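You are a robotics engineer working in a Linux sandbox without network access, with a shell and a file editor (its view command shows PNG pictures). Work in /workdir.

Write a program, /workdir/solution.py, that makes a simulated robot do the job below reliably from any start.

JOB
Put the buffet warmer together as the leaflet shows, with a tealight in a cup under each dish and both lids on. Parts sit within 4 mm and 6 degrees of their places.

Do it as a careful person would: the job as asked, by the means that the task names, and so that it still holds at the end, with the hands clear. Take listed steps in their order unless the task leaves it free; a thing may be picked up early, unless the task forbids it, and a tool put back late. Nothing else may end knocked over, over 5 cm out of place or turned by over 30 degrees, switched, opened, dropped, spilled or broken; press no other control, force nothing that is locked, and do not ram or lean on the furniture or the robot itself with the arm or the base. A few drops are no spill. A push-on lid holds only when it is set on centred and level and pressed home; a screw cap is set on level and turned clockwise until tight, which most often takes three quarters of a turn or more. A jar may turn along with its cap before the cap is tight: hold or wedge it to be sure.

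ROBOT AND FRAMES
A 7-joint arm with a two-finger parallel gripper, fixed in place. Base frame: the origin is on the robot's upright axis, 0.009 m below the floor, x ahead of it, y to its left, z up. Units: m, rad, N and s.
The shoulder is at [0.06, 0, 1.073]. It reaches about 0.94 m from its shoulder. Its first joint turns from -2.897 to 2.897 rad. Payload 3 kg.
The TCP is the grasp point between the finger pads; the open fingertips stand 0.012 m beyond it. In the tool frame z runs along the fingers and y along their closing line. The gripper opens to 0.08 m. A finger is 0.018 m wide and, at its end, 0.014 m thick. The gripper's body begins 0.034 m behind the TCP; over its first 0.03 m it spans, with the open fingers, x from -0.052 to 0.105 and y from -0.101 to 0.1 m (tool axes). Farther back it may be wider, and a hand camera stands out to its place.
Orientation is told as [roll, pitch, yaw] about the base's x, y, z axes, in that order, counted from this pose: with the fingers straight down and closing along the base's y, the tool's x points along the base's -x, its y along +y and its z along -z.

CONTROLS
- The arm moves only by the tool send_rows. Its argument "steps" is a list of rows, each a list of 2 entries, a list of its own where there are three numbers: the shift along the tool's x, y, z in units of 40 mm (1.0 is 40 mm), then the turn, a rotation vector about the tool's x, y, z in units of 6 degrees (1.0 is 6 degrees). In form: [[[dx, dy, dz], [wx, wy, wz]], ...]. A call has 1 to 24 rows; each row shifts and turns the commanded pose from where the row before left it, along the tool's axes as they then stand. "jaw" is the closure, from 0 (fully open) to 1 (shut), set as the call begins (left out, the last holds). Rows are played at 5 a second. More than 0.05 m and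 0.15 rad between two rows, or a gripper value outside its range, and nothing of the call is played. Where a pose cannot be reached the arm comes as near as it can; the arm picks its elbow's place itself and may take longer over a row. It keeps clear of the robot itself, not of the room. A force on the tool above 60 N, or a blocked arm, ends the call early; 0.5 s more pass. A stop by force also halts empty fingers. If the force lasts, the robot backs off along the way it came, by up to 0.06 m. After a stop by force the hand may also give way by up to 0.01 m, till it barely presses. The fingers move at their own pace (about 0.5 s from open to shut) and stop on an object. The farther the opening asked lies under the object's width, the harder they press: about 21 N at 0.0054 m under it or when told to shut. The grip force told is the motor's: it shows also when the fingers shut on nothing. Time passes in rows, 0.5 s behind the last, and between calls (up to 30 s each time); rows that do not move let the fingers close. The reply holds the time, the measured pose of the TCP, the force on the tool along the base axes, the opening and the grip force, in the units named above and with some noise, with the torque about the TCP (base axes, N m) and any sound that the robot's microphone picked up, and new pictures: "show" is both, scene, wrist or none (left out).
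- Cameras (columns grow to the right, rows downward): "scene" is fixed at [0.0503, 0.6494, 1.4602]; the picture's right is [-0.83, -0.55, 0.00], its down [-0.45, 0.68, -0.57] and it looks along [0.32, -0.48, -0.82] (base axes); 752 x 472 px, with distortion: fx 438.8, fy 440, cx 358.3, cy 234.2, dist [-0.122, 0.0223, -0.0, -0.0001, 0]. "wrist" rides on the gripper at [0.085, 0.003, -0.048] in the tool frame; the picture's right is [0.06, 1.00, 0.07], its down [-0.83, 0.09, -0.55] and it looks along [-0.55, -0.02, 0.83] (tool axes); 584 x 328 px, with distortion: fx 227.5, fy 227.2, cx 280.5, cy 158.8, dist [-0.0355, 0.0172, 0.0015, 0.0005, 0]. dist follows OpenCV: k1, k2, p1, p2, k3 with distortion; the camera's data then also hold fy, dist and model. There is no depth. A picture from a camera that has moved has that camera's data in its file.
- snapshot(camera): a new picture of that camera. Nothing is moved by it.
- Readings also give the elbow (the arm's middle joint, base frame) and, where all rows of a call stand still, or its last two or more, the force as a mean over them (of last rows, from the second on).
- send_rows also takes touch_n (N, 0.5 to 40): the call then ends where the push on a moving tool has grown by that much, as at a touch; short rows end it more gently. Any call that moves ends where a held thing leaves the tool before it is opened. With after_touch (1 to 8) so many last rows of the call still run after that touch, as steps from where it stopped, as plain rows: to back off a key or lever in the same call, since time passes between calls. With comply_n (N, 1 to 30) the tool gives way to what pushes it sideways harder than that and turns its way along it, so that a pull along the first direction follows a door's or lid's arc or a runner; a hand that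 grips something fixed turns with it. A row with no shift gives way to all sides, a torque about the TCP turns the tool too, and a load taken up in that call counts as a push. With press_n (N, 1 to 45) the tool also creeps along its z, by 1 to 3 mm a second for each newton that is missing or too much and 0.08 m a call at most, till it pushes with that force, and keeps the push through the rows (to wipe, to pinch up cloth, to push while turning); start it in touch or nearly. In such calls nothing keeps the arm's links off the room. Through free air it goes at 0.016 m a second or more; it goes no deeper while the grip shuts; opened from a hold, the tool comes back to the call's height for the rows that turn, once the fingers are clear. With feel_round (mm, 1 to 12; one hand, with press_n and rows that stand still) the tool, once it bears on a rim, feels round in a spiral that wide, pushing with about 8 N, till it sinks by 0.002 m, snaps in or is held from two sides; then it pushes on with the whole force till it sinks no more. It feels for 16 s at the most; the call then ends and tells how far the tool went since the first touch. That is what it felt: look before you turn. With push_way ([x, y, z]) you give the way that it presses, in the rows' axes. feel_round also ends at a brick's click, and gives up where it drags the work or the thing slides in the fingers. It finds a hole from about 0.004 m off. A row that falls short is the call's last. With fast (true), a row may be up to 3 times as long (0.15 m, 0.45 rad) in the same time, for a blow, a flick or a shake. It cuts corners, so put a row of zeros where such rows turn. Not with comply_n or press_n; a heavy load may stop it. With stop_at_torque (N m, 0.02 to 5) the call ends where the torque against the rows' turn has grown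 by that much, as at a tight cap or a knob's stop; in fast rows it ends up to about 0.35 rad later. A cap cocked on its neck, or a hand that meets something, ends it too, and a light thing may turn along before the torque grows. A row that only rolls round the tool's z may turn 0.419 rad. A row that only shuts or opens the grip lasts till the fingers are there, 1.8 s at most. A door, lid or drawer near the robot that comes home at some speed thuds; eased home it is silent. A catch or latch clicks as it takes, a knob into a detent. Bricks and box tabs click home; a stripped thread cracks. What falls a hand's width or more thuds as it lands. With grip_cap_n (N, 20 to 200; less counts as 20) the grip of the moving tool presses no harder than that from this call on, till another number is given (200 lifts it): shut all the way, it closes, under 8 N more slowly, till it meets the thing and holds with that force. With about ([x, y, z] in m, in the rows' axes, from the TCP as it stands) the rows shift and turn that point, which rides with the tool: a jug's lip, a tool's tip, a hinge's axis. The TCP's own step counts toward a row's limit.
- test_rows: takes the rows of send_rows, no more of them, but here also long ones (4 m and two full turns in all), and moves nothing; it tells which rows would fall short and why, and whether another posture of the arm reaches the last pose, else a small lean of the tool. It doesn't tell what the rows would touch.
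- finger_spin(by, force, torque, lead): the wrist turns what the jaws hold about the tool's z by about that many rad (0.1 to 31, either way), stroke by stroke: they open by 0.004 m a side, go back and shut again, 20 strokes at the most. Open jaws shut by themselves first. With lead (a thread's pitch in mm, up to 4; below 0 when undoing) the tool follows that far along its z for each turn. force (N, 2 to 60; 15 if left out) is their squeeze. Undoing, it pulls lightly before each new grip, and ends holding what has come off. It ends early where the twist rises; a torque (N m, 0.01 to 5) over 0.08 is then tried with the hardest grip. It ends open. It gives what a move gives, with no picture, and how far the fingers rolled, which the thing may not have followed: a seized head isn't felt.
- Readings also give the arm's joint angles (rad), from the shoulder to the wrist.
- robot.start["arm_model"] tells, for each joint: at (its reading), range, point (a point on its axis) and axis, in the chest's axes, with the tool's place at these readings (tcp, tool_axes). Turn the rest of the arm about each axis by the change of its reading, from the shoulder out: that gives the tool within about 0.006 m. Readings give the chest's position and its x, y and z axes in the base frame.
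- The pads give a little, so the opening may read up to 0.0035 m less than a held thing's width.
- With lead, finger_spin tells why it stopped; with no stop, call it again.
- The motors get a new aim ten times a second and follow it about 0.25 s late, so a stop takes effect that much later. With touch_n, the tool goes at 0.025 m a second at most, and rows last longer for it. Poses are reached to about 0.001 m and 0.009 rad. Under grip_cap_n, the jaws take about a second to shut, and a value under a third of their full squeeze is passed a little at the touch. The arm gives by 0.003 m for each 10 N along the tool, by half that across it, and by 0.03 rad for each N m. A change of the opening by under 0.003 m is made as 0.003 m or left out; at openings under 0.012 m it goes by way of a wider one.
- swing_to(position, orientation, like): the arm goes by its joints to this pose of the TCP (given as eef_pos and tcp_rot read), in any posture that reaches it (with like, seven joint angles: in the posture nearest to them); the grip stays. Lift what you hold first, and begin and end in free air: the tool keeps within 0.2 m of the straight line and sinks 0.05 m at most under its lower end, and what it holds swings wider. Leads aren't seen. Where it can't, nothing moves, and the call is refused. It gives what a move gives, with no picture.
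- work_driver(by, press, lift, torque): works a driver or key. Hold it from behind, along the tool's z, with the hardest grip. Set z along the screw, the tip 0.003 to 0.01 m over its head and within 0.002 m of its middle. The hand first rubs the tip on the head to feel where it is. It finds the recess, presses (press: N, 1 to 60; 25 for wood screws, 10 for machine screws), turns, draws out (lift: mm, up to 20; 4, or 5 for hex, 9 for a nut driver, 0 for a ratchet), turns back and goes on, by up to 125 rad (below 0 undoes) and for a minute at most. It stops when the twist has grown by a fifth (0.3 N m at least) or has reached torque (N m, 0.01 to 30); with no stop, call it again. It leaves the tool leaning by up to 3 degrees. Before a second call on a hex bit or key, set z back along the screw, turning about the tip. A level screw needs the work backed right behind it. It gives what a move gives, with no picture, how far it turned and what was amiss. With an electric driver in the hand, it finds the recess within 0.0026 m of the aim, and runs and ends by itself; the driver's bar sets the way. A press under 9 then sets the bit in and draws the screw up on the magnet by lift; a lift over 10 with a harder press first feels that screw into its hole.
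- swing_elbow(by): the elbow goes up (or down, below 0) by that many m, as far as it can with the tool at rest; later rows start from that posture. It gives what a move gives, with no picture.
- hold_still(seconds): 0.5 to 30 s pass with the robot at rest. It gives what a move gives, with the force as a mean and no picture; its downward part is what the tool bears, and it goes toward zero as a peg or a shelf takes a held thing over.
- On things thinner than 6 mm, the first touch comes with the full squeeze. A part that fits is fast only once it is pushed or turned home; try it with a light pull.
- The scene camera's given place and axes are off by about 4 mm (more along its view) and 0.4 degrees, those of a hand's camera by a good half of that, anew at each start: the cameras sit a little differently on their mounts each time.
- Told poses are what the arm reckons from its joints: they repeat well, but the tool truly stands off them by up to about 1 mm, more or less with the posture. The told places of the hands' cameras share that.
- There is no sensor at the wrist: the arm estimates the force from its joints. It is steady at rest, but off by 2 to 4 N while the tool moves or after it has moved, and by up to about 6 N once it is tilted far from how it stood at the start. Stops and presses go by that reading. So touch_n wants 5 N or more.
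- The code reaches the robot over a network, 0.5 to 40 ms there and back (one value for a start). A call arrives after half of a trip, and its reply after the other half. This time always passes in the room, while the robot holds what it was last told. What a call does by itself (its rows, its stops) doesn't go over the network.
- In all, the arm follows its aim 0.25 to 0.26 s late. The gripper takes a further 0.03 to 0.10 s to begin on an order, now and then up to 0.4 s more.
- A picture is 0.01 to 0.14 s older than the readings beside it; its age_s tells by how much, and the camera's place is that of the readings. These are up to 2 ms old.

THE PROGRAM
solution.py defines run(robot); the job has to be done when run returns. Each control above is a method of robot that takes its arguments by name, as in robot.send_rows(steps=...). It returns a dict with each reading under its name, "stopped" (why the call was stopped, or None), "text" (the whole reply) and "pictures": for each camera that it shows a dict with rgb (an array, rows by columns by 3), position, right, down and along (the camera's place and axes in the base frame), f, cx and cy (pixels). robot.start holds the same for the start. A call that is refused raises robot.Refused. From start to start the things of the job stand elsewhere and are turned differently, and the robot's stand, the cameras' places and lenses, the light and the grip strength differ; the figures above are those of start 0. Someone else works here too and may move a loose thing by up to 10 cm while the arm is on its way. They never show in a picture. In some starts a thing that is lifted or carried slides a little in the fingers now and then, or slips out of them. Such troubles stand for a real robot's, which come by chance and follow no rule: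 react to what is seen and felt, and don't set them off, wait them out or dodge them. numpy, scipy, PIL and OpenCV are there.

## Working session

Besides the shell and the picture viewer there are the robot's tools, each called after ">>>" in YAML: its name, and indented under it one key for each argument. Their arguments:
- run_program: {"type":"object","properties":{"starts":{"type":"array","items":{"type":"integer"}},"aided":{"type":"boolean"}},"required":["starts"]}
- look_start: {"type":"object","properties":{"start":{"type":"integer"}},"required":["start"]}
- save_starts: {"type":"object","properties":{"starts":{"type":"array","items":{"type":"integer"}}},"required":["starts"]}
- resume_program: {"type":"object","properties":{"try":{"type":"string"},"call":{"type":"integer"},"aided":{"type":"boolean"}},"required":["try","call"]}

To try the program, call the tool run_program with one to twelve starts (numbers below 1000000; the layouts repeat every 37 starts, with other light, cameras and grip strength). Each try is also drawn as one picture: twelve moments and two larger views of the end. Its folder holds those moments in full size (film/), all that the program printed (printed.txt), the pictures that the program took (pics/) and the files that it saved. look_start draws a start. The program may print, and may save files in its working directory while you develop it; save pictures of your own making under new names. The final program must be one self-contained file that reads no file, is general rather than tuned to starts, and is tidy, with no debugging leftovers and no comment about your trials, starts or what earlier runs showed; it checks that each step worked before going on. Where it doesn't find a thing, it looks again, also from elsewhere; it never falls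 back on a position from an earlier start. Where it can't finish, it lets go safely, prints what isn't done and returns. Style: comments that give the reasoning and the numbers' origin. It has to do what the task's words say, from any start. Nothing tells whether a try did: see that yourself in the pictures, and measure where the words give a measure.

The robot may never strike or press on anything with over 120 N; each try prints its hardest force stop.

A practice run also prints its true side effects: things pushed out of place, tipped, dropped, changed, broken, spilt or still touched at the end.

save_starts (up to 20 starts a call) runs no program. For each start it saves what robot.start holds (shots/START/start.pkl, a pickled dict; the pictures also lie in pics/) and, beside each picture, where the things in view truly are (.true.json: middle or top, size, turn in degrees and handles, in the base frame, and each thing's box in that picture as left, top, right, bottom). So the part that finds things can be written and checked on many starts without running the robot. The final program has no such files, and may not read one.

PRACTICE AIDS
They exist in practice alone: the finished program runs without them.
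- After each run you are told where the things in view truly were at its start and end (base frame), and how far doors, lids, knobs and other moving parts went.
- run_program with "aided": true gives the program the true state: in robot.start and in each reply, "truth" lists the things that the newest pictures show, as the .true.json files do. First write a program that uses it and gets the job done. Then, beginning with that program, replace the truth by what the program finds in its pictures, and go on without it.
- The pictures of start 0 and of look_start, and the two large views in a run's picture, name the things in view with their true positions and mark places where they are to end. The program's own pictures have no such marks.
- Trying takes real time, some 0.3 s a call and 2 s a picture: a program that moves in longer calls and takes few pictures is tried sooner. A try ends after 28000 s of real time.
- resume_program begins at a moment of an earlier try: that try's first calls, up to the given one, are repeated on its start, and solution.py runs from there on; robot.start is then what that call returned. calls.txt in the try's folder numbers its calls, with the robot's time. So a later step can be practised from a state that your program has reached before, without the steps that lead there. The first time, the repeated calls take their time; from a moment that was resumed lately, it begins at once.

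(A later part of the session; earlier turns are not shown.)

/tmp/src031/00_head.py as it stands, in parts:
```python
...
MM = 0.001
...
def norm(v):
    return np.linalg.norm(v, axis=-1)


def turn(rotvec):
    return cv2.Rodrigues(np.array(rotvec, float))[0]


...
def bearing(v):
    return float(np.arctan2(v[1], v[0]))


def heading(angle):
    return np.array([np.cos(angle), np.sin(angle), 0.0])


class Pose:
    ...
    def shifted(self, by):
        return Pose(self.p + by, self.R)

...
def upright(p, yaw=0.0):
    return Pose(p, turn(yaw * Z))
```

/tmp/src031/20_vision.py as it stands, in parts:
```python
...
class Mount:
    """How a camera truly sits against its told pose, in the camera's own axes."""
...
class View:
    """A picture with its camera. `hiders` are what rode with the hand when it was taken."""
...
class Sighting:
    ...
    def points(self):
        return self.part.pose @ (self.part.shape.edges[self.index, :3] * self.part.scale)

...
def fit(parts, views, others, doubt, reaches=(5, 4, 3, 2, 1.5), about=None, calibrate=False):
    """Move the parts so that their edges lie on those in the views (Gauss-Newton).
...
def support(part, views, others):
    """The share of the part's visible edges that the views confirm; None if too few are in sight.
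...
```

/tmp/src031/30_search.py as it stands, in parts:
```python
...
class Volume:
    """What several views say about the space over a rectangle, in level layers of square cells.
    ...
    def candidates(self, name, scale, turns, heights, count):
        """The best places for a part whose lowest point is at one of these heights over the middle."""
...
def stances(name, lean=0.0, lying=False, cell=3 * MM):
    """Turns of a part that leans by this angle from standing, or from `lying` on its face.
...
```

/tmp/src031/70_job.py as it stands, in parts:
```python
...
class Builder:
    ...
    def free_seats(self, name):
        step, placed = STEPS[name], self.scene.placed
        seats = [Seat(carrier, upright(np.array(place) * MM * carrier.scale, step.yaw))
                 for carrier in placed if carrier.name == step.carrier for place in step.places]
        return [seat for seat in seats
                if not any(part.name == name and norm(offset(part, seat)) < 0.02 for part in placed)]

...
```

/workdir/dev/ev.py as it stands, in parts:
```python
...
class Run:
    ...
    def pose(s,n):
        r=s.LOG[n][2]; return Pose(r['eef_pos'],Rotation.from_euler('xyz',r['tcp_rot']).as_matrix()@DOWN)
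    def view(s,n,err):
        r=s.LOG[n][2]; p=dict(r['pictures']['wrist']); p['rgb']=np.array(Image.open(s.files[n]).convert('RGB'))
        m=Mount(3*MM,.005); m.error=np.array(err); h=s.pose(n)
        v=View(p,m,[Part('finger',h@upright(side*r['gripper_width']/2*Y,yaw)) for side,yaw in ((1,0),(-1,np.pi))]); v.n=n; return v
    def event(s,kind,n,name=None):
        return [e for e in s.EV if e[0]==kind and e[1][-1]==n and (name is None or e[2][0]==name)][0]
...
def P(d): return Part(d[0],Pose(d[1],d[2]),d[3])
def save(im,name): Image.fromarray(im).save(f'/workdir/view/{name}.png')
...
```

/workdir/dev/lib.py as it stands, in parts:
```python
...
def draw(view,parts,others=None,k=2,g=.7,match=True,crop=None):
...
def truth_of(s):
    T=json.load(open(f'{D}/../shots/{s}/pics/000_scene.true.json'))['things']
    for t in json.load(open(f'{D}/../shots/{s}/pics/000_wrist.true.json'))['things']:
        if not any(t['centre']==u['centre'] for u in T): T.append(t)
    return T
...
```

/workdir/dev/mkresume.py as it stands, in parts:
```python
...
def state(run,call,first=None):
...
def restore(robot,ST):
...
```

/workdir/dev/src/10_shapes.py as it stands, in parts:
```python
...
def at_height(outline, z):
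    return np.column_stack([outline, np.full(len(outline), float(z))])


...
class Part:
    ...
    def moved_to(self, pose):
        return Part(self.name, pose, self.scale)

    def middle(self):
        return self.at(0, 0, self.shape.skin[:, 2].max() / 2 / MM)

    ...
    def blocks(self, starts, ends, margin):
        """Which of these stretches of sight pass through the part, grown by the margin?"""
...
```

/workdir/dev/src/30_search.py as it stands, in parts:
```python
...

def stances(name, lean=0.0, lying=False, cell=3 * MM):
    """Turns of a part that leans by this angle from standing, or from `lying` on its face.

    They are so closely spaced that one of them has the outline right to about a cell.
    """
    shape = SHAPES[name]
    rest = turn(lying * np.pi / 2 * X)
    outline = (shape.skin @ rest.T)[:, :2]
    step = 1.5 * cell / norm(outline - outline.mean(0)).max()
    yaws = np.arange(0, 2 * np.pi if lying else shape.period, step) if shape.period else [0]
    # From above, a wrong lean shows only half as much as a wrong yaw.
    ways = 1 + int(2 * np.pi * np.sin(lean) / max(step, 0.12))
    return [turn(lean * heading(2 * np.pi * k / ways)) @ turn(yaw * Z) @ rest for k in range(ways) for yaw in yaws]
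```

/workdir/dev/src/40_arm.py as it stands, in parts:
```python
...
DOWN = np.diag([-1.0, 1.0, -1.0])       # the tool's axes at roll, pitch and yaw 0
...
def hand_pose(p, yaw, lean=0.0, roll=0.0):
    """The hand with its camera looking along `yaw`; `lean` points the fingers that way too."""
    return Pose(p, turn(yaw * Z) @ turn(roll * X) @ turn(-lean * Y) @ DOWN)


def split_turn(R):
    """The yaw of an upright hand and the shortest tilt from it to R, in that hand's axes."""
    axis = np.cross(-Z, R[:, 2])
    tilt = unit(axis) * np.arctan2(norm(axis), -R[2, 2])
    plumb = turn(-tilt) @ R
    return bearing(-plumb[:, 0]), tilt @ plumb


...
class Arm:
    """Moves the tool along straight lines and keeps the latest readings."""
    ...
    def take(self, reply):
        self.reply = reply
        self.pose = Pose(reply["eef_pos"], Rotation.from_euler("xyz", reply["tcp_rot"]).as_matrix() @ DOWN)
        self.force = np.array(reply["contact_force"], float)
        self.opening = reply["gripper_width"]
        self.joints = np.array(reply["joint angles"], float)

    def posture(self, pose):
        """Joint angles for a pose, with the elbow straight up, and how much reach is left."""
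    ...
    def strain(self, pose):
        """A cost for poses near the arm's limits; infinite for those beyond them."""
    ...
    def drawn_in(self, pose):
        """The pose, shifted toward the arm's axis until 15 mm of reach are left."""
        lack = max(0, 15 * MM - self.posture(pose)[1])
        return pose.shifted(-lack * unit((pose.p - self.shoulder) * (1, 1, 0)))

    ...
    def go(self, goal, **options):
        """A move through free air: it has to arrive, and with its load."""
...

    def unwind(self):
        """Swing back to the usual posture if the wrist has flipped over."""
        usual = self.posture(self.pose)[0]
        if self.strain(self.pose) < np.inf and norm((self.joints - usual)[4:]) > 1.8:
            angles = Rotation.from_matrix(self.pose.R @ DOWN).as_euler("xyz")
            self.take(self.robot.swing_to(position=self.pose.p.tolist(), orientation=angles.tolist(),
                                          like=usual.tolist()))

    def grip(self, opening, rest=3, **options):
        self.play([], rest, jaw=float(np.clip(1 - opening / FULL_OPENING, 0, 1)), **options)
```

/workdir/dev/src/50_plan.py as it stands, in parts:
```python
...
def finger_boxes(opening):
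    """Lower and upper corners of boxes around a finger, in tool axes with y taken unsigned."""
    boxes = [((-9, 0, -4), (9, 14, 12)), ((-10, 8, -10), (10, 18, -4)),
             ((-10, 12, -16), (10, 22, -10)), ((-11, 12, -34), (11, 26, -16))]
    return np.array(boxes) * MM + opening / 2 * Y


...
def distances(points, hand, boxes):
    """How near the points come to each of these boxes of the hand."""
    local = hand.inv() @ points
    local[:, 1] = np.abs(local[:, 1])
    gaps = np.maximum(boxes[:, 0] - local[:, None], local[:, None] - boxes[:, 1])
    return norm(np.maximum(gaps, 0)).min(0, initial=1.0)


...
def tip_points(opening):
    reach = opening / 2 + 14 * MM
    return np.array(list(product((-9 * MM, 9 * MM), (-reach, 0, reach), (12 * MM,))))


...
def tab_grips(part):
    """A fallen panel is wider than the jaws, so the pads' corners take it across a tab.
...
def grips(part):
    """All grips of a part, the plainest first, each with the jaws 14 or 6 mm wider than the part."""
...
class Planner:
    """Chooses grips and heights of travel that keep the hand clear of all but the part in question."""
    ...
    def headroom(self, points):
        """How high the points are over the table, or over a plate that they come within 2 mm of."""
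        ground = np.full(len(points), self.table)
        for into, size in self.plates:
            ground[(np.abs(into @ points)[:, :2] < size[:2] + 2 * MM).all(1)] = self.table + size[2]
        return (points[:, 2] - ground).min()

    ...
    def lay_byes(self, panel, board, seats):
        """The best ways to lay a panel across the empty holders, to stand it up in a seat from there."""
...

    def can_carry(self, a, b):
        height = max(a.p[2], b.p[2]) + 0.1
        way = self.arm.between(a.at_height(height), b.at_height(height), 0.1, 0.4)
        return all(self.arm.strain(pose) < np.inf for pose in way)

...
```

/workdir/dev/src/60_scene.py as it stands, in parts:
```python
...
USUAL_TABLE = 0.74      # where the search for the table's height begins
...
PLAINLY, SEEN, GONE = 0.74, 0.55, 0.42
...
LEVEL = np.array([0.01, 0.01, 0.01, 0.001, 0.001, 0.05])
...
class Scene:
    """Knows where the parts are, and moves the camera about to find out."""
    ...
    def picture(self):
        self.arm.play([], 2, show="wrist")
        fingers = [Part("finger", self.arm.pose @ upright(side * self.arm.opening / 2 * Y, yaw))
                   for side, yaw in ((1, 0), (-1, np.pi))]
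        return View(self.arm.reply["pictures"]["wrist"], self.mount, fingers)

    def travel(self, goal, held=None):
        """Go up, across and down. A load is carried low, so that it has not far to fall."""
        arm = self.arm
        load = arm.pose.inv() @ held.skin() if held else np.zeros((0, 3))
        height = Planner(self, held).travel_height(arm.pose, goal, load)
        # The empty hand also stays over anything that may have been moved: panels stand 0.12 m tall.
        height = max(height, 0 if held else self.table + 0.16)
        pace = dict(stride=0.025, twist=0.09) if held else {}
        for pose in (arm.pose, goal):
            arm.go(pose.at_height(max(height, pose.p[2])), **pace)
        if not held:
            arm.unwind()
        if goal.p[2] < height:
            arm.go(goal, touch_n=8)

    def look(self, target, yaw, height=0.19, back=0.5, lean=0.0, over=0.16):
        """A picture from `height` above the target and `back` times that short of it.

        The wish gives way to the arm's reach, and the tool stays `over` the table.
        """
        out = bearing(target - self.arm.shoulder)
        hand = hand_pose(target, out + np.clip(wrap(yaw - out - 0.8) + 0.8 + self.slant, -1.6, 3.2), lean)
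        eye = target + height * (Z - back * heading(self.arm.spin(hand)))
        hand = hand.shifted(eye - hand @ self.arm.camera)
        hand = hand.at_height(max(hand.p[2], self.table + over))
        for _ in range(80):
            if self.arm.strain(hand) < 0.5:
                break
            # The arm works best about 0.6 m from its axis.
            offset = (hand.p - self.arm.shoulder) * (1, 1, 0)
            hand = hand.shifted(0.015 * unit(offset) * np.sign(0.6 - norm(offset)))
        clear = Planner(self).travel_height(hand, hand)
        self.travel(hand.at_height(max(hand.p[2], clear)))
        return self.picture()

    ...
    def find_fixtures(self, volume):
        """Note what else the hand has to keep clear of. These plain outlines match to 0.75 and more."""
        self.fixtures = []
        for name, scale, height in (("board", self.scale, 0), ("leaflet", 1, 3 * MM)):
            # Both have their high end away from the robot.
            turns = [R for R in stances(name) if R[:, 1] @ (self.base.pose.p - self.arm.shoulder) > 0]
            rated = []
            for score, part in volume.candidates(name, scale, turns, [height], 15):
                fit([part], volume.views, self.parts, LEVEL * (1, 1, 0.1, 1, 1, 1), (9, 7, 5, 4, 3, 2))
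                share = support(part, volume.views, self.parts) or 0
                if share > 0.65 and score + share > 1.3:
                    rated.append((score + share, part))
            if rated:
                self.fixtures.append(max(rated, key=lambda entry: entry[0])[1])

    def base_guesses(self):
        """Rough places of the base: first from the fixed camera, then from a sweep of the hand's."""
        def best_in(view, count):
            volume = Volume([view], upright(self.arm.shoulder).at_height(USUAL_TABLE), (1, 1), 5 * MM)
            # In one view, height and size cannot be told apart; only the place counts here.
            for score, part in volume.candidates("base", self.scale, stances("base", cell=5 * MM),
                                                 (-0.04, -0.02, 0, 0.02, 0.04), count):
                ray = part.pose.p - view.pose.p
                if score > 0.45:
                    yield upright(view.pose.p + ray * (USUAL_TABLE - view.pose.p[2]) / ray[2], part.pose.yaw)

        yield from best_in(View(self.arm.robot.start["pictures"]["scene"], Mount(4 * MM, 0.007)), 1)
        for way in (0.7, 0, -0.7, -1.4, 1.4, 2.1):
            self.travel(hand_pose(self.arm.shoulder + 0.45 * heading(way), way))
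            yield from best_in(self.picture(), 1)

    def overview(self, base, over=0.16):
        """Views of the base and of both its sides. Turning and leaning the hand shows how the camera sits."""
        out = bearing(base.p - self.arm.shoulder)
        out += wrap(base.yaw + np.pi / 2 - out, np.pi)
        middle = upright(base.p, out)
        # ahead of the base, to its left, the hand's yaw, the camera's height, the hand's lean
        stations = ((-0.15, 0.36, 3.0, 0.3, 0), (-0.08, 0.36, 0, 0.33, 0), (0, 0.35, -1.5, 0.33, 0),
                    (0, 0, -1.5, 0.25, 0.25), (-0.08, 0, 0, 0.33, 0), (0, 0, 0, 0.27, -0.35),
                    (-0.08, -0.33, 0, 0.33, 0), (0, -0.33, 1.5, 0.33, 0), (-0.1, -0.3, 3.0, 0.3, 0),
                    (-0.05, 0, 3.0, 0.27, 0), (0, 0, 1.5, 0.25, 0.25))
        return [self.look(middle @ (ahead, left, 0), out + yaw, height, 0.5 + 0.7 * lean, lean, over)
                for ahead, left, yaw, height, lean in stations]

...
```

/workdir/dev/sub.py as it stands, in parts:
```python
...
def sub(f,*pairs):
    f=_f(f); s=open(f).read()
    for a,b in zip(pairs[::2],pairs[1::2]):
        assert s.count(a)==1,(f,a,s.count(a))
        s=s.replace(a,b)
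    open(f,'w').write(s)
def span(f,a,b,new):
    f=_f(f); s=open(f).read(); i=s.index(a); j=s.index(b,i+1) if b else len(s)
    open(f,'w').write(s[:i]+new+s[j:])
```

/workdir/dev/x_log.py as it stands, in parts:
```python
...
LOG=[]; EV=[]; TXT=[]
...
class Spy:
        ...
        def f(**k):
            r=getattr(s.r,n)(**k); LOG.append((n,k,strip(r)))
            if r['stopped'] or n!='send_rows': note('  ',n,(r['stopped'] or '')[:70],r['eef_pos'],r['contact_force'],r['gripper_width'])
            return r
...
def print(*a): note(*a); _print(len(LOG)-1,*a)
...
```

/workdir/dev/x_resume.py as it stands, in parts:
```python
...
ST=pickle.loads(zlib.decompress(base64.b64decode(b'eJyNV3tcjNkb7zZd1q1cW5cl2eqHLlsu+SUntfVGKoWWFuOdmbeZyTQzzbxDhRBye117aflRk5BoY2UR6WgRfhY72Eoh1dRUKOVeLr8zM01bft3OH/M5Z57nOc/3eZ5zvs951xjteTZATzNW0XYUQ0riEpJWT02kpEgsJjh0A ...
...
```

View /workdir/runs/033_start115/pics/000_scene.png

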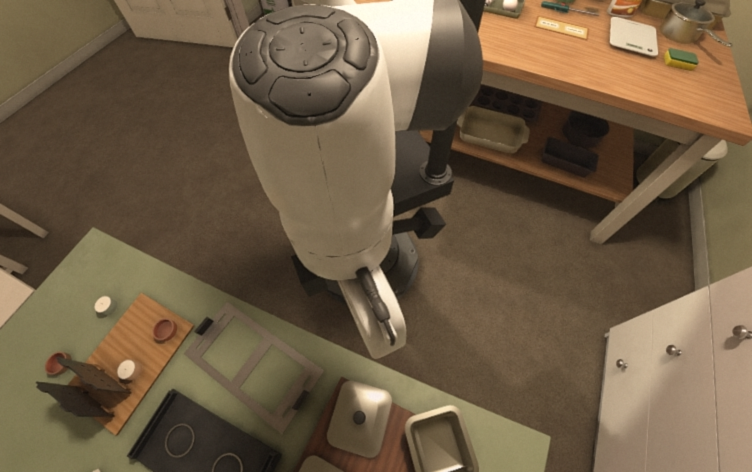

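```bash
cd /workdir/dev; awk '$1>=200 && $1<=260' ../runs/033_start93/notes.txt | cut -c1-170; python3 - <<'E'
from ev import *
ims=[]
R=Run('033_start92')
for n in (29,33): 
    e=R.event('track',n,'cup'); ims.append(draw(R.view(n,e[5]),[P(e[3])],[P(d) for d in e[4]],k=1.4))
R=Run('033_start93')
e=[e for e in R.EV if e[0]=='track' and e[1][-1]==258][-1]
for m in e[1]: ims.append(draw(R.view(m,e[5]),[P(e[3])],[P(d) for d in e[4]],k=1.4))
save(np.vstack([np.hstack(ims[i:i+2]) for i in range(0,4,2)]),'ev')
E
```

```text
203 track panel 2 0.88 [0.0, -0.0, -0.0] err [0.4, 0.5, 0.3] tilt 0.2/0
203 PICK panel cost 1.78 [0.0, 0.0, 92.0] lean [0. 0. 0.] q [ 0.29  0.87  0.    1.36 -0.    0.91  1.14] ('base', 0)
207 track panel 1 0.65 [-0.2, 0.3, 0.0] err [0.2, 0.7, 0.3] tilt 0.2/0
211   held 0.0019 49.1 [ 0.66   0.948 -0.51   1.344  0.501  0.976  0.895]
212    send_rows stopped in row 6: the held thing left the tool; the commanded pose is  [0.7644, 0.2122, 0.8627] [-0.6, 0.9, -0.3] 0.0
212 Setback: the part slipped out of the fingers.
214 STOCK
222 track panel 4 0.13 [0.0, 0.0, 0.0] err [24.7, 12.1, 25.3] tilt 0.4/0
222 track panel 4 0.86 [-3.0, -2.6, -0.6] err [0.6, -0.2, 0.1] tilt 0.2/0
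222 stock: missing [] [('panel', 'err [0.4, 0.5, -0.5] tilt 94.9/95')] 6s
228 track panel 2 0.83 [0.0, 0.0, -0.0] err [0.7, -0.5, -0.0] tilt 0.1/0
228 PICK panel cost 0.09 [0.0, 0.0, 76.2] lean [0. 0. 0.] q [ 0.29  0.81  0.    1.52 -0.    0.82  1.19] ('base', 0)
232 track panel 1 0.75 [-0.2, 0.2, 0.0] err [0.5, -0.3, -0.0] tilt 0.1/0
235   held 0.0028 49.0 [ 0.709  0.901 -0.532  1.496  0.531  0.894  0.908]
237   in hand panel [-0.2, -0.0, -0.0] [0.  0.2 0. ] foot [0.1, -0.0, -0.0] 0.0028 err [0.1, 0.5, 0.2] tilt 0.3/0 before err [0.0, 0.6, 0.2] tilt 0.2/0
240   in hand panel [0.5, 0.5, 0.1] [-0.  0.  0.] foot [0.5, 0.5, 0.1] 0.0028 err [-0.2, 0.2, -0.0] tilt 0.2/0 before err [0.4, 0.1, 0.0] tilt 0.1/0
240 track base 1 0.91 [-0.1, 0.1, 0.1] err [-0.5, -0.1, 0.7] tilt 0.1/0
244   down True [0.7, 0.3, -1.4] [-0.3  0.4 -0.7]
253 track panel 2 0.83 [0.0, -0.0, -0.0] err [0.3, 0.5, 0.4] tilt 0.4/0
253   seat panel [-1.3, -0.0, 0.3] tilt 0.4 yaw 0.1
258 track panel 2 0.78 [-0.0, -0.0, -0.0] err [0.1, 0.7, 1.0] tilt 95.0/95
258 Setback: the panel cannot be gripped where it is.
260 STOCK
```

View /workdir/view/ev.png

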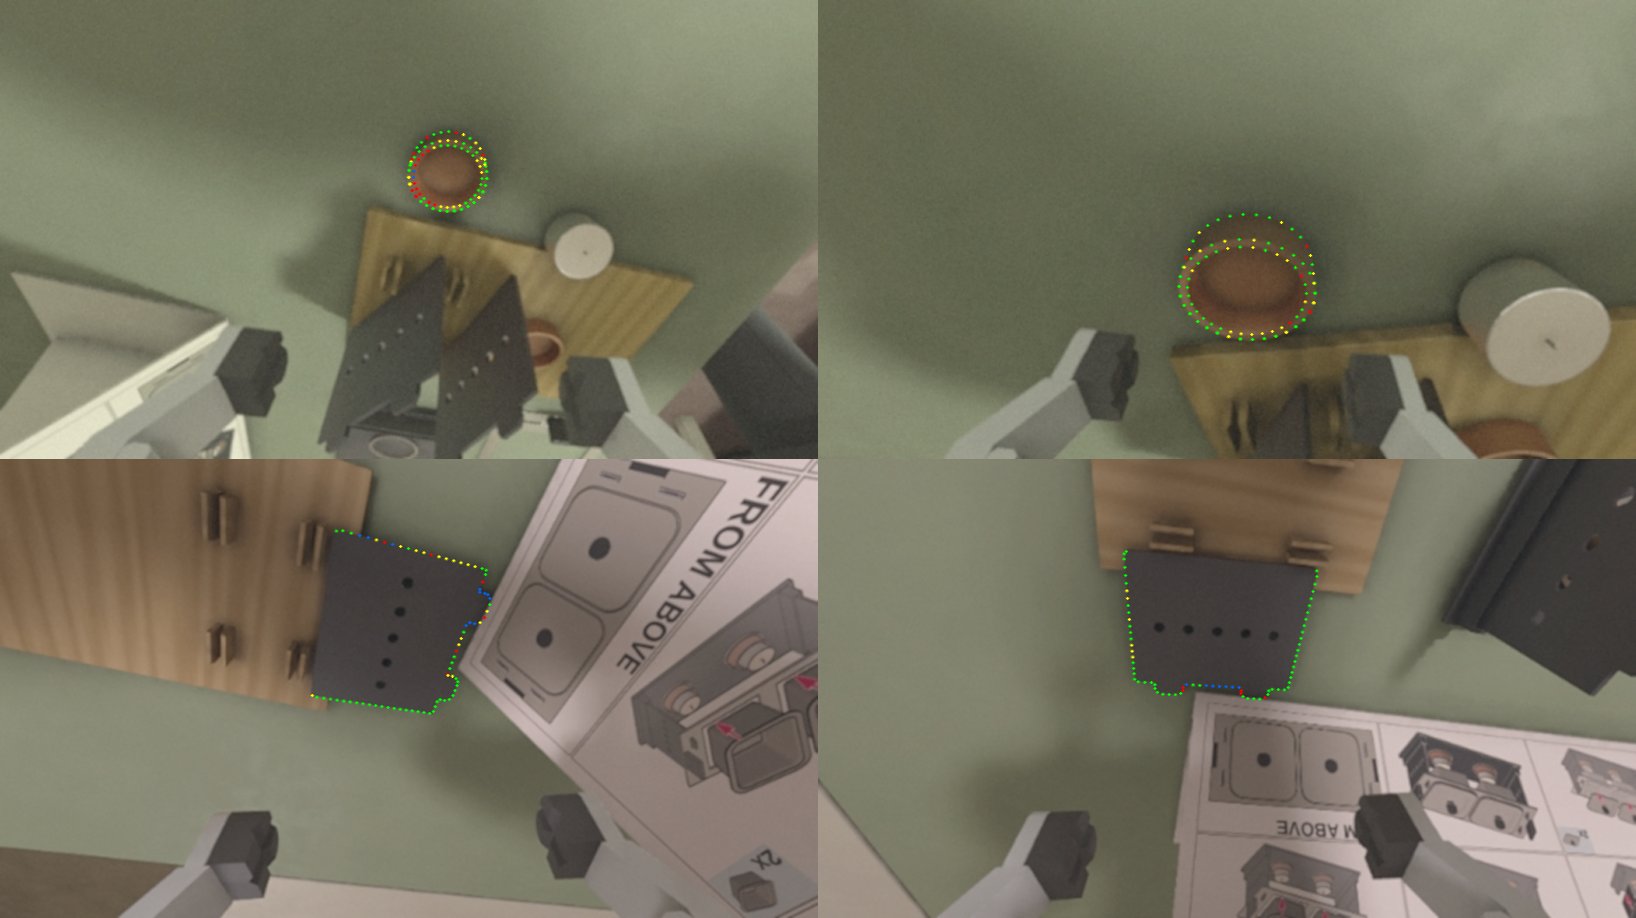

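```bash
cd /workdir/dev; cat > t40.py <<'E'
# base guess from the start pictures
from ev import *
def starts():
    seen={}
    for d in sorted(glob.glob('/workdir/runs/0[123]*/log.pkl')):
        run=d.split('/')[3]; n=int(run.split('start')[1]); d=os.path.dirname(d)
        try: st=pickle.load(open(d+'/log.pkl','rb'))[0][0][2]
        except Exception: continue
        if n in seen or st['clock']>0 or not st.get('truth'): continue
        seen[n]=1; st['pictures']={k:{**p,'rgb':np.array(Image.open(d+f'/pics/000_{k}.png').convert('RGB'))} for k,p in st['pictures'].items()}
        yield n,st,st['truth']
    for d in sorted(glob.glob('/workdir/shots/*/start.pkl')):
        n=int(d.split('/')[3])
        if n not in seen: yield n,pickle.load(open(d,'rb')),truth_of(n)
if __name__=='__main__':
  for n,st,T in starts():
    B=[t for t in T if t['name']=='warmer base']
    if not B: print(n,'not in view'); continue
    v=View(st['pictures']['scene'],Mount(4*MM,.007)); vol=Volume([v],upright((.06,0,.74)),(1,1),5*MM); out=[]
    for sc,p in vol.candidates('base',.96,stances('base',cell=5*MM),(-.04,-.02,0,.02,.04),8):
        fit([p],[v],[],LEVEL,(7,5,4,3,2,1.5)); ray=p.pose.p-v.pose.p; g=v.pose.p+ray*(.74-v.pose.p[2])/ray[2]
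        out.append((norm((g-B[0]['centre'])[:2])<.05,sc,support(p,[v],[]) or 0))
    t=max([o for o in out if o[0]],key=lambda o:o[1]+o[2],default=(0,0,0)); f=max([o for o in out if not o[0]],key=lambda o:o[1]+o[2])
    print('%d:%.2f/%.2f(%.2f/%.2f)%s'%(n,*t[1:],*f[1:],'!!' if sum(f[1:])>sum(t[1:]) else ''),end=' ',flush=True)
E
time python3 t40.py
```

```text
0:0.70/0.87(0.38/0.39) 7:0.66/0.90(0.37/0.47) 9:0.66/0.92(0.38/0.43) 10:0.68/0.91(0.42/0.48) 16:0.68/0.91(0.42/0.38) 17:0.65/0.90(0.38/0.44) 19:0.64/0.81(0.38/0.43) 2:0.68/0.91(0.37/0.43) 4:0.50/0.99(0.30/0.40) 5:0.71/0.91(0.32/0.40) 8:0.64/0.90(0.35/0.35) 38:0.62/0.70(0.42/0.44) 40:0.66/0.91(0.33/0.46) 43:0.69/0.90(0.36/0.38) 44:0.67/0.91(0.42/0.51) 46:0.69/0.93(0.36/0.40) 48:0.71/0.91(0.40/0.46) 49:0.68/0.81(0.46/0.37) 50:0.69/0.89(0.35/0.37) 51:0.68/0.59(0.37/0.35) 52:0.68/0.91(0.44/0.45) 55:0.70/0.90(0.34/0.45) 56:0.69/0.91(0.40/0.44) 1:0.65/0.83(0.49/0.48) 11:0.68/0.86(0.43/0.51) 12:0.68/0.78(0.50/0.43) 13:0.66/0.87(0.44/0.49) 18:0.68/0.86(0.42/0.51) 3:0.68/0.91(0.33/0.40) 6:0.66/0.92(0.38/0.43) 14:0.69/0.89(0.40/0.50) 15:0.70/0.87(0.42/0.50) 37:0.69/0.84(0.41/0.48) 39:0.70/0.92(0.38/0.45) 42:0.69/0.90(0.35/0.38) 47:0.67/0.89(0.37/0.52) 53:0.66/0.90(0.41/0.44) 54:0.70/0.91(0.33/0.39) 41:0.69/0.92(0.35/0.38) 45:0.67/0.87(0.41/0.40) 74:0.70/0.84(0.41/0.42) 75:0.69/0.90(0.41/0.47) 76:0.73/0.92(0.43/0.45) 77:0.71/0.91(0.39/0.40) 78:0.65/0.90(0.42/0.38) 79:0.72/0.87(0.37/0.34) 80:0.69/0.90(0.33/0.44) 81:0.68/0.91(0.39/0.46) 82:0.65/0.87(0.41/0.46) 83:0.70/0.91(0.39/0.37) Traceback (most recent call last):
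  File "/workdir/dev/t40.py", line 23, in <module>
    t=max([o for o in out if o[0]],key=lambda o:o[1]+o[2],default=(0,0,0)); f=max([o for o in out if not o[0]],key=lambda o:o[1]+o[2])
                                                                              ~~~^^^^^^^^^^^^^^^^^^^^^^^^^^^^^^^^^^^^^^^^^^^^^^^^^^^^^
ValueError: max() iterable argument is empty

real	1m0.366s
user	1m0.566s
sys	0m0.453s
```

```bash
cd /workdir/dev; cat > /tmp/e.py <<'E'
from sub import *
span('60','    def base_guesses(self):','    def overview(','''    def spot_base(self, view):
        """The rough place of the base, if this view shows it. Height and size cannot be told apart yet."""
        volume = Volume([view], upright(self.arm.shoulder).at_height(USUAL_TABLE), (1, 1), 5 * MM)
        turns, heights = stances("base", cell=5 * MM), (-0.04, -0.02, 0, 0.02, 0.04)
        # The base matches to 1.3 and more, other dark things in the room to under 1.
        base = best_match(volume.candidates("base", self.scale, turns, heights, 12), [view], [], LEVEL, 1.15)
        if base:
            ray = base.pose.p - view.pose.p
            yield upright(view.pose.p + ray * (USUAL_TABLE - view.pose.p[2]) / ray[2], base.pose.yaw)

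    def base_guesses(self):
        """First from the fixed camera, then from a sweep of the hand's at the shoulder's height."""
        yield from self.spot_base(View(self.arm.robot.start["pictures"]["scene"], Mount(4 * MM, 0.007)))
        for way in (0.7, 0, -0.7, -1.4, 1.4, 2.1):
            self.travel(hand_pose(self.arm.shoulder + 0.55 * heading(way + self.slant), way + self.slant))
            yield from self.spot_base(self.picture())

''')
span('60','''            rated = []
            for score, part in volume.candidates(name, scale, turns, [height], 15):''','''
    def spot_base''','''            found = volume.candidates(name, scale, turns, [height], 15)
            part = best_match(found, volume.views, self.parts, LEVEL * (1, 1, 0.1, 1, 1, 1), 1.3)
            self.fixtures += [part] if part else []
''')
sub('30','''def stances(name,''','''def best_match(candidates, views, others, doubt, least):
    """Fit the candidates and return the best, if the sum of its score and its support exceeds the least."""
    best = None
    for score, part in candidates:
        fit([part], views, others, doubt, (9, 7, 5, 4, 3, 2))
        share = support(part, views, others) or 0
        if share > 0.65 and score + share > least:
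            best, least = part, score + share
    return best


def stances(name,''')
E
PYTHONPATH=. python3 /tmp/e.py; cat sub.py; sed -n '/def find_fixtures/,/def overview/p' src/60_scene.py
cat > t41.py <<'E'
from t40 import *
import types
Sc=Scene(types.SimpleNamespace(shoulder=np.array([.06,0,1.07])))
for n,st,T in starts():
    B=[t for t in T if t['name']=='warmer base']
    g=list(Sc.spot_base(View(st['pictures']['scene'],Mount(4*MM,.007))))
    print('%d:%s'%(n,'none' if not g else '%.0f'%(1e3*norm((g[0].p-B[0]['centre'])[:2]))),end=' ',flush=True)
print()
for run in sorted(os.path.basename(d) for d in glob.glob('/workdir/runs/033*') if '115' not in d):
    R=Run(run); b=R.EV[0][2][1]; out=[]
    for n in sorted(R.files)[:9]:
        g=list(Sc.spot_base(R.view(n,np.zeros(6)))); out.append('-' if not g else '%.0f'%(1e3*norm((g[0].p-b)[:2])))
    print(run,*out)
E
python3 t41.py
```

```text
import os,glob
def _f(f): return f if os.path.exists(f) else glob.glob('/workdir/dev/src/'+f+'*')[0]
def sub(f,*pairs):
    f=_f(f); s=open(f).read()
    for a,b in zip(pairs[::2],pairs[1::2]):
        assert s.count(a)==1,(f,a,s.count(a))
        s=s.replace(a,b)
    open(f,'w').write(s)
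def span(f,a,b,new):
    f=_f(f); s=open(f).read(); i=s.index(a); j=s.index(b,i+1) if b else len(s)
    open(f,'w').write(s[:i]+new+s[j:])
    def find_fixtures(self, volume):
        """Note what else the hand has to keep clear of. These plain outlines match to 0.75 and more."""
        self.fixtures = []
        for name, scale, height in (("board", self.scale, 0), ("leaflet", 1, 3 * MM)):
            # Both have their high end away from the robot.
            turns = [R for R in stances(name) if R[:, 1] @ (self.base.pose.p - self.arm.shoulder) > 0]
            found = volume.candidates(name, scale, turns, [height], 15)
            part = best_match(found, volume.views, self.parts, LEVEL * (1, 1, 0.1, 1, 1, 1), 1.3)
            self.fixtures += [part] if part else []

    def spot_base(self, view):
        """The rough place of the base, if this view shows it. Height and size cannot be told apart yet."""
        volume = Volume([view], upright(self.arm.shoulder).at_height(USUAL_TABLE), (1, 1), 5 * MM)
        turns, heights = stances("base", cell=5 * MM), (-0.04, -0.02, 0, 0.02, 0.04)
        # The base matches to 1.3 and more, other dark things in the room to under 1.
        base = best_match(volume.candidates("base", self.scale, turns, heights, 12), [view], [], LEVEL, 1.15)
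        if base:
            ray = base.pose.p - view.pose.p
            yield upright(view.pose.p + ray * (USUAL_TABLE - view.pose.p[2]) / ray[2], base.pose.yaw)

    def base_guesses(self):
        """First from the fixed camera, then from a sweep of the hand's at the shoulder's height."""
        yield from self.spot_base(View(self.arm.robot.start["pictures"]["scene"], Mount(4 * MM, 0.007)))
        for way in (0.7, 0, -0.7, -1.4, 1.4, 2.1):
            self.travel(hand_pose(self.arm.shoulder + 0.55 * heading(way + self.slant), way + self.slant))
            yield from self.spot_base(self.picture())

    def overview(self, base, over=0.16):
0:22 7:11 9:6 10:3 16:6 17:5 19:13 2:7 4:2 5:2 8:5 38:11 40:9 43:12 44:23 46:6 48:10 49:4 50:2 51:none 52:6 55:10 56:5 1:8 11:6 12:2 13:18 18:6 3:7 6:4 14:3 15:20 37:21 39:14 42:4 47:10 53:18 54:5 41:8 45:7 74:12 75:5 76:5 77:4 78:4 79:3 80:6 81:13 82:14 83:4 84:5 85:5 86:6 87:21 111:6 112:6 113:10 114:5 115:5 116:13 88:9 89:7 90:13 91:5 92:9 93:12 
033_start111 10 - 14 14 8 8 6 10 14
033_start112 2 - 8 7 3 3 3 2 6
033_start113 6 - 9 10 5 5 2 8 8
033_start114 3 - 11 8 - 4 - 3 6
033_start116 - - 17 16 4 7 5 11 15
033_start88 - - 4 3 2 4 - 4 4
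033_start89 7 - 3 6 5 6 - 10 8
033_start90 2 - 3 3 2 2 2 3 3
033_start91 4 - 1 4 4 4 3 11 11
033_start92 - - 11 10 4 - - 9 11
033_start93 7 - 6 9 2 4 - 6 9
```

```bash
cd /workdir/dev; cat > /tmp/e.py <<'E'
from sub import *
span('30','def best_match(','def stances(name,','''def best_match(candidates, views, others, doubt, least):
    """Fit the candidates and return the best whose support, and its mean with the score, exceed the least."""
    best, merit = None, least
    for score, part in candidates:
        fit([part], views, others, doubt, (9, 7, 5, 4, 3, 2))
        share = support(part, views, others) or 0
        if share > least and (score + share) / 2 > merit:
            best, merit = part, (score + share) / 2
    return best


''')
sub('60','1, 1, 1), 1.3)','1, 1, 1), 0.65)','LEVEL, 1.15)','LEVEL, SEEN)','''        # The base matches to 1.3 and more, other dark things in the room to under 1.
''','','0.55 * heading(way + self.slant)','0.5 * heading(way + self.slant)')
span('60','''        for pose in (arm.pose, goal):
''','''
    def look(''','''        for pose in (arm.pose, goal):
            arm.go(arm.drawn_in(pose.at_height(max(height, pose.p[2]))), **pace)
            if not held:
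                arm.unwind()
        arm.go(goal, touch_n=8)
''')
span('40','    def unwind(self):','    def grip(','''    def unwind(self):
        """Swing back to the usual posture if the wrist has flipped over or the elbow has snapped through."""
        pose = self.drawn_in(self.pose)
        usual = self.posture(pose)[0]
        odd = norm((self.joints - usual)[4:]) > 1.8 or self.joints[3] < sum(self.cranks)
        if odd and self.strain(pose) < np.inf:
            angles = Rotation.from_matrix(pose.R @ DOWN).as_euler("xyz")
            self.take(self.robot.swing_to(position=pose.p.tolist(), orientation=angles.tolist(),
                                          like=usual.tolist()))

''')
E
PYTHONPATH=. python3 /tmp/e.py; python3 - <<'E'
from ev import *
import types
R=Run('033_start90'); arm=Arm(types.SimpleNamespace(start=R.LOG[0][2])); print(arm.cranks,sum(arm.cranks),arm.links,arm.wrist)
for n in (246,249,250,251,257): print(n,arm.posture(R.pose(n)),R.LOG[n][2]['joint angles'])
# all logged postures: how far does the model's spare differ, min q4, max |q3|
import collections
for d in sorted(glob.glob('/workdir/runs/0[23][138]_*/log.pkl')):
    L=pickle.load(open(d,'rb'))[0]; q=np.array([l[2]['joint angles'] for l in L])
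    oor=[n for n,l in enumerate(L) if 'out of reach' in l[2]['text']]
    if q[:,3].min()<.62 or abs(q[:,2]).max()>1 or oor: print(d.split('/')[3],'q4min %.2f@%d'%(q[:,3].min(),q[:,3].argmin()),'q3max %.2f@%d'%(abs(q[:,2]).max(),abs(q[:,2]).argmax()),oor[:5],sum(l[0]=='swing_to' for l in L))
E
```

```text
(np.float64(0.25552590008889714), np.float64(0.21152990569360672)) 0.46705580578250383 (np.float64(0.3265922993580835), np.float64(0.3927447389844962)) (np.float64(0.20698044482528197), np.float64(0.08795564484345081))
246 (array([ 0.4493,  1.2567,  0.    ,  0.6667, -0.0916,  1.2115,  1.5541]), np.float64(0.003549731719814986)) [0.642, 1.314, -0.527, 0.648, 0.447, 1.246, 1.419]
249 (array([ 0.4497,  1.2139,  0.    ,  0.6818, -0.0907,  1.239 ,  1.5518]), np.float64(0.004107227820354775)) [0.648, 1.271, -0.529, 0.665, 0.438, 1.272, 1.415]
250 (array([ 0.4522,  1.1387,  0.    ,  0.5508, -0.0865,  1.4466,  1.5356]), np.float64(0.0006254497030704353)) [0.574, 1.239, -0.51, 0.421, 0.394, 1.52, 1.452]
251 (array([ 0.5164,  0.9882,  0.    ,  0.8236, -0.0859,  1.3123,  1.3507]), np.float64(0.011304828804752365)) [0.576, 1.41, -1.049, 0.108, 0.953, 1.655, 1.288]
257 (array([ 0.4756,  1.0393,  0.    ,  0.6975, -0.0851,  1.3989,  1.46  ]), np.float64(0.004730938277915375)) [0.628, 1.422, -1.578, 0.248, 1.459, 1.702, 1.337]
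028_start40 q4min 0.81@2 q3max 1.03@28 [] 0
028_start43 q4min 0.85@321 q3max 1.04@31 [] 0
028_start45 q4min 0.64@727 q3max 1.23@922 [] 0
028_start51 q4min 0.85@541 q3max 1.09@408 [] 0
028_start52 q4min 0.87@123 q3max 1.17@239 [] 0
031_start81 q4min 0.47@542 q3max 0.82@267 [524, 531, 542] 0
031_start84 q4min 0.75@42 q3max 1.05@105 [] 0
033_start111 q4min 0.44@192 q3max 1.11@271 [193] 0
033_start114 q4min 0.78@2 q3max 1.16@36 [] 0
033_start115 q4min 2.14@0 q3max 0.34@1 [1, 3, 4, 5, 6] 0
033_start89 q4min 0.88@142 q3max 1.27@249 [] 0
033_start90 q4min 0.09@314 q3max 1.64@259 [251, 252, 259, 264, 267] 0
033_start91 q4min 0.58@423 q3max 0.75@209 [] 0
033_start93 q4min 0.67@498 q3max 1.09@96 [] 0
```

```bash
cd /workdir/dev; cat > /tmp/e.py <<'E'
from sub import *
sub('50','''    def can_carry(self, a, b):
''','''    def drag(self, panel, seats):
        """A short pull, if any, that takes a fallen panel to where it can be gripped: the hand's pose and shift."""
        best, bound = None, np.inf
        hands = [hand_pose(np.zeros(3), yaw, lean) for yaw in np.arange(0, 6.2, np.pi / 6) for lean in (0, 0.35, -0.35)]
        # The fingertips' lowest edge presses on the panel's middle, so that it does not turn.
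        hands = [hand.shifted(panel.middle() - hand @ (MM * np.array([-9 * np.sign(hand.R[2, 0]), 0, 12])))
                 for hand in hands]
        for length, way in product((0.03, 0.05, 0.08, 0.12), np.arange(0, 6.2, np.pi / 12)):
            shift, cost = length * heading(way), 40 * length
            track = [panel.moved_to(panel.pose.shifted(s * shift)) for s in np.linspace(0.2, 1, 9)]
            if cost >= bound or any(moved.blocks(self.points - 2 * MM * Z, self.points - Z, 0).any() for moved in track):
                continue
            costs = [self.cost(hand, 0, np.inf) + self.cost(hand.shifted(shift), 0, np.inf) for hand in hands]
            cost += min(costs)
            plan = cost < bound and self.best(track[-1], seats, bound=bound - cost)
            if plan:
                best, bound = (hands[np.argmin(costs)], shift), cost + plan.cost
        return best

    def can_carry(self, a, b):
''')
E
PYTHONPATH=. python3 /tmp/e.py; cat > t42.py <<'E'
from mkresume import *
import time
run,call=sys.argv[1],int(sys.argv[2]); ST=state(run,call,*sys.argv[3:]); R=Run(run)
b=restore(types.SimpleNamespace(start=R.LOG[call][2]),ST); s=b.scene
p=[p for p in s.loose if p.name=='panel'][0]; pl=Planner(s,p); seats=b.free_seats('panel'); print([f.name for f in s.fixtures],p.middle(),len(seats))
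t=time.time(); lb=pl.lay_byes(p,s.fixtures[0],seats); print(len(lb),time.time()-t)
d=pl.drag(p,seats+lb); print(time.time()-t)
if d:
    print(d[0].p,split_turn(d[0].R),d[1]); q=pl.best(p.moved_to(p.pose.shifted(d[1])),seats+lb); print(q.cost,q.seat.carrier.name,split_turn((q.part.pose@q.grip.hand).R))
E
python3 t42.py 033_start93 260
```

```text
['board', 'leaflet'] [0.8201 0.2587 0.744 ] 1
9 4.217168092727661
4.339395523071289
```

```bash
cd /workdir/dev; grep -n "def drag" src/50_plan.py; cat >> t42.py <<'E'
else:
    hands=[hand_pose(np.zeros(3),yaw,lean) for yaw in np.arange(0,6.2,np.pi/6) for lean in (0,.35,-.35)]
    hands=[h.shifted(p.middle()-h@(MM*np.array([-9*np.sign(h.R[2,0]),0,12]))) for h in hands]
    print('start',min(pl.cost(h,0,np.inf) for h in hands),'over it now',pl.points[p.blocks(pl.points-2*MM*Z,pl.points-Z,0)]-s.table*Z)
    for way in np.arange(0,6.2,np.pi/12):
        sh=.03*heading(way); m=p.moved_to(p.pose.shifted(sh)); hit=pl.points[m.blocks(pl.points-2*MM*Z,pl.points-Z,0)]
        q=len(hit)==0 and pl.best(m,seats+lb)
        print(round(np.degrees(way)),len(hit),hit[:1]-s.table*Z,q and q.cost)
E
python3 t42.py 033_start93 260
```

```text
252:    def drag(self, panel, seats):
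['board', 'leaflet'] [0.8201 0.2587 0.744 ] 1
9 4.39315390586853
4.524138689041138
start 0.08550829258757005 over it now [[0.8381 0.3151 0.0027]]
0 9 [[0.8437 0.319  0.0158]] False
15 11 [[0.8437 0.319  0.0158]] False
30 15 [[0.8351 0.3314 0.0158]] False
45 15 [[0.8351 0.3314 0.0158]] False
60 17 [[0.8266 0.3437 0.0158]] False
75 14 [[0.8266 0.3437 0.0158]] False
90 11 [[0.8266 0.3437 0.0158]] False
105 7 [[0.821  0.3398 0.0027]] False
120 3 [[0.821  0.3398 0.0027]] False
135 1 [[0.8551 0.2905 0.0026]] False
150 14 [[0.7562 0.2512 0.0139]] False
165 32 [[0.7475 0.2442 0.0139]] False
180 36 [[0.7475 0.2442 0.0139]] False
195 40 [[0.7475 0.2442 0.0139]] False
210 49 [[0.779  0.251  0.0065]] False
225 46 [[0.7848 0.2438 0.0065]] False
240 31 [[0.7702 0.2619 0.0065]] False
255 24 [[0.7475 0.2442 0.0139]] False
270 20 [[0.7802 0.2036 0.014 ]] False
285 10 [[0.7889 0.2106 0.014 ]] False
300 10 [[0.7889 0.2106 0.014 ]] False
315 1 [[0.8551 0.2905 0.0026]] False
330 4 [[0.8466 0.3028 0.0027]] False
345 6 [[0.8522 0.3067 0.0158]] False
```

```bash
cd /workdir/dev; cat > /tmp/e.py <<'E'
from sub import *
span('50','    def drag(self, panel, seats):','    def can_carry(','''    def pull(self, panel, seats):
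        """A hand's pose and shift, if any, that drag a fallen panel to where it can be gripped."""
        best, bound = None, np.inf
        ways = np.radians(np.arange(0, 360, 15))
        hands = [hand_pose(np.zeros(3), yaw, lean) for yaw in ways[::2] for lean in (0, 0.35, -0.35)]
        # The fingertips' lowest edge presses on the panel's middle, so that it does not turn.
        hands = [hand.shifted(panel.middle() - hand @ (MM * (12 * Z - 9 * np.sign(hand.R[2, 0]) * X)))
                 for hand in hands]
        for length, way in product((0.03, 0.05, 0.08, 0.12), ways):
            shift = length * heading(way)
            track = [panel.moved_to(panel.pose.shifted(s * shift)) for s in np.linspace(0.2, 1, 9)]
            # Whatever would come to be over the panel is in its way. A graze only turns it aside.
            hits = max(moved.blocks(self.points - 2 * MM * Z, self.points - Z, 0).sum() for moved in track)
            cost = 40 * length + 0.5 * hits
            if hits <= 3 and cost < bound:
                costs = [self.cost(hand, 0, bound) + self.cost(hand.shifted(shift), 0, bound) for hand in hands]
                cost += min(costs)
                plan = cost < bound and self.best(track[-1], seats, bound=bound - cost)
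                if plan:
                    best, bound = (hands[np.argmin(costs)], shift), cost + plan.cost
        return best

''')
E
PYTHONPATH=. python3 /tmp/e.py; sed -i 's/pl.drag/pl.pull/' t42.py; python3 t42.py 033_start93 260; grep -l "cannot be gripped" ../runs/*/notes.txt
```

```text
['board', 'leaflet'] [0.8201 0.2587 0.744 ] 1
9 4.20220685005188
6.208070278167725
start 0.08550829258757005 over it now [[0.8381 0.3151 0.0027]]
0 9 [[0.8437 0.319  0.0158]] False
15 11 [[0.8437 0.319  0.0158]] False
30 15 [[0.8351 0.3314 0.0158]] False
45 15 [[0.8351 0.3314 0.0158]] False
60 17 [[0.8266 0.3437 0.0158]] False
75 14 [[0.8266 0.3437 0.0158]] False
90 11 [[0.8266 0.3437 0.0158]] False
105 7 [[0.821  0.3398 0.0027]] False
120 3 [[0.821  0.3398 0.0027]] False
135 1 [[0.8551 0.2905 0.0026]] False
150 14 [[0.7562 0.2512 0.0139]] False
165 32 [[0.7475 0.2442 0.0139]] False
180 36 [[0.7475 0.2442 0.0139]] False
195 40 [[0.7475 0.2442 0.0139]] False
210 49 [[0.779  0.251  0.0065]] False
225 46 [[0.7848 0.2438 0.0065]] False
240 31 [[0.7702 0.2619 0.0065]] False
255 24 [[0.7475 0.2442 0.0139]] False
270 20 [[0.7802 0.2036 0.014 ]] False
285 10 [[0.7889 0.2106 0.014 ]] False
300 10 [[0.7889 0.2106 0.014 ]] False
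315 1 [[0.8551 0.2905 0.0026]] False
330 4 [[0.8466 0.3028 0.0027]] False
345 6 [[0.8522 0.3067 0.0158]] False
../runs/022_start55/notes.txt
../runs/024_start55/notes.txt
../runs/033_start93/notes.txt
```

```bash
cd /workdir/dev; sed -i '/^else:/,$d' t42.py; cat t42.py > /tmp/t.py; cat >> /tmp/t.py <<'E'
for L in (.03,.05,.08,.12):
  for way in (305,310,315):
    sh=L*heading(np.radians(way)); m=p.moved_to(p.pose.shifted(sh)); hit=pl.points[m.blocks(pl.points-2*MM*Z,pl.points-Z,0)]
    ok=[(round(pl.cost(m.pose@g.hand,g.opening,np.inf),1),np.degrees(split_turn((m.pose@g.hand).R)[1][1]).round()) for g in grips(m) if pl.cost(m.pose@g.hand,g.opening,np.inf)<np.inf]
    q=pl.best(m,seats+lb)
    print(L,way,len(hit),len(ok),[tuple(map(float,o)) for o in sorted(ok)[:3]],q and q.cost)
m=p.moved_to(p.pose.shifted(.05*heading(np.radians(310))))
for hand,w,c in tab_grips(m):
    if c==5.5-1.5:
        h=m.pose@hand; near=pl.points
        print(h.p,np.degrees(split_turn(h.R)[1][1]).round(),'strain',s.arm.strain(h),s.arm.posture(h)[0].round(2),'%.3f'%s.arm.posture(h)[1],'head %.1f'%(1e3*pl.headroom(h@tip_points(.026))),'body %.0f fing %.1f'%(1e3*distances(near,h,pl.body).min(),1e3*distances(near,h,finger_boxes(.026)).min()))
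print([round(np.degrees(bearing(x.pose.R[:,2]))) for x in lb])
E
PYTHONPATH=. python3 /tmp/t.py 033_start93 260
```

```text
Traceback (most recent call last):
  File "/tmp/t.py", line 1, in <module>
    from mkresume import *
  File "/workdir/dev/mkresume.py", line 2, in <module>
    from ev import *
  File "/workdir/dev/ev.py", line 1, in <module>
    from lib import *
  File "/workdir/dev/lib.py", line 4, in <module>
    for f in sorted(glob.glob(D+'/src/*.py')): exec(compile(open(f).read(),f,'exec'),S.__dict__)
                                               ~~~~^^^^^^^^^^^^^^^^^^^^^^^^^^^^^^^^^^^^^^^^^^^^^
  File "/workdir/dev/src/00_head.py", line 15, in <module>
    import cv2
ModuleNotFoundError: No module named 'cv2'
```

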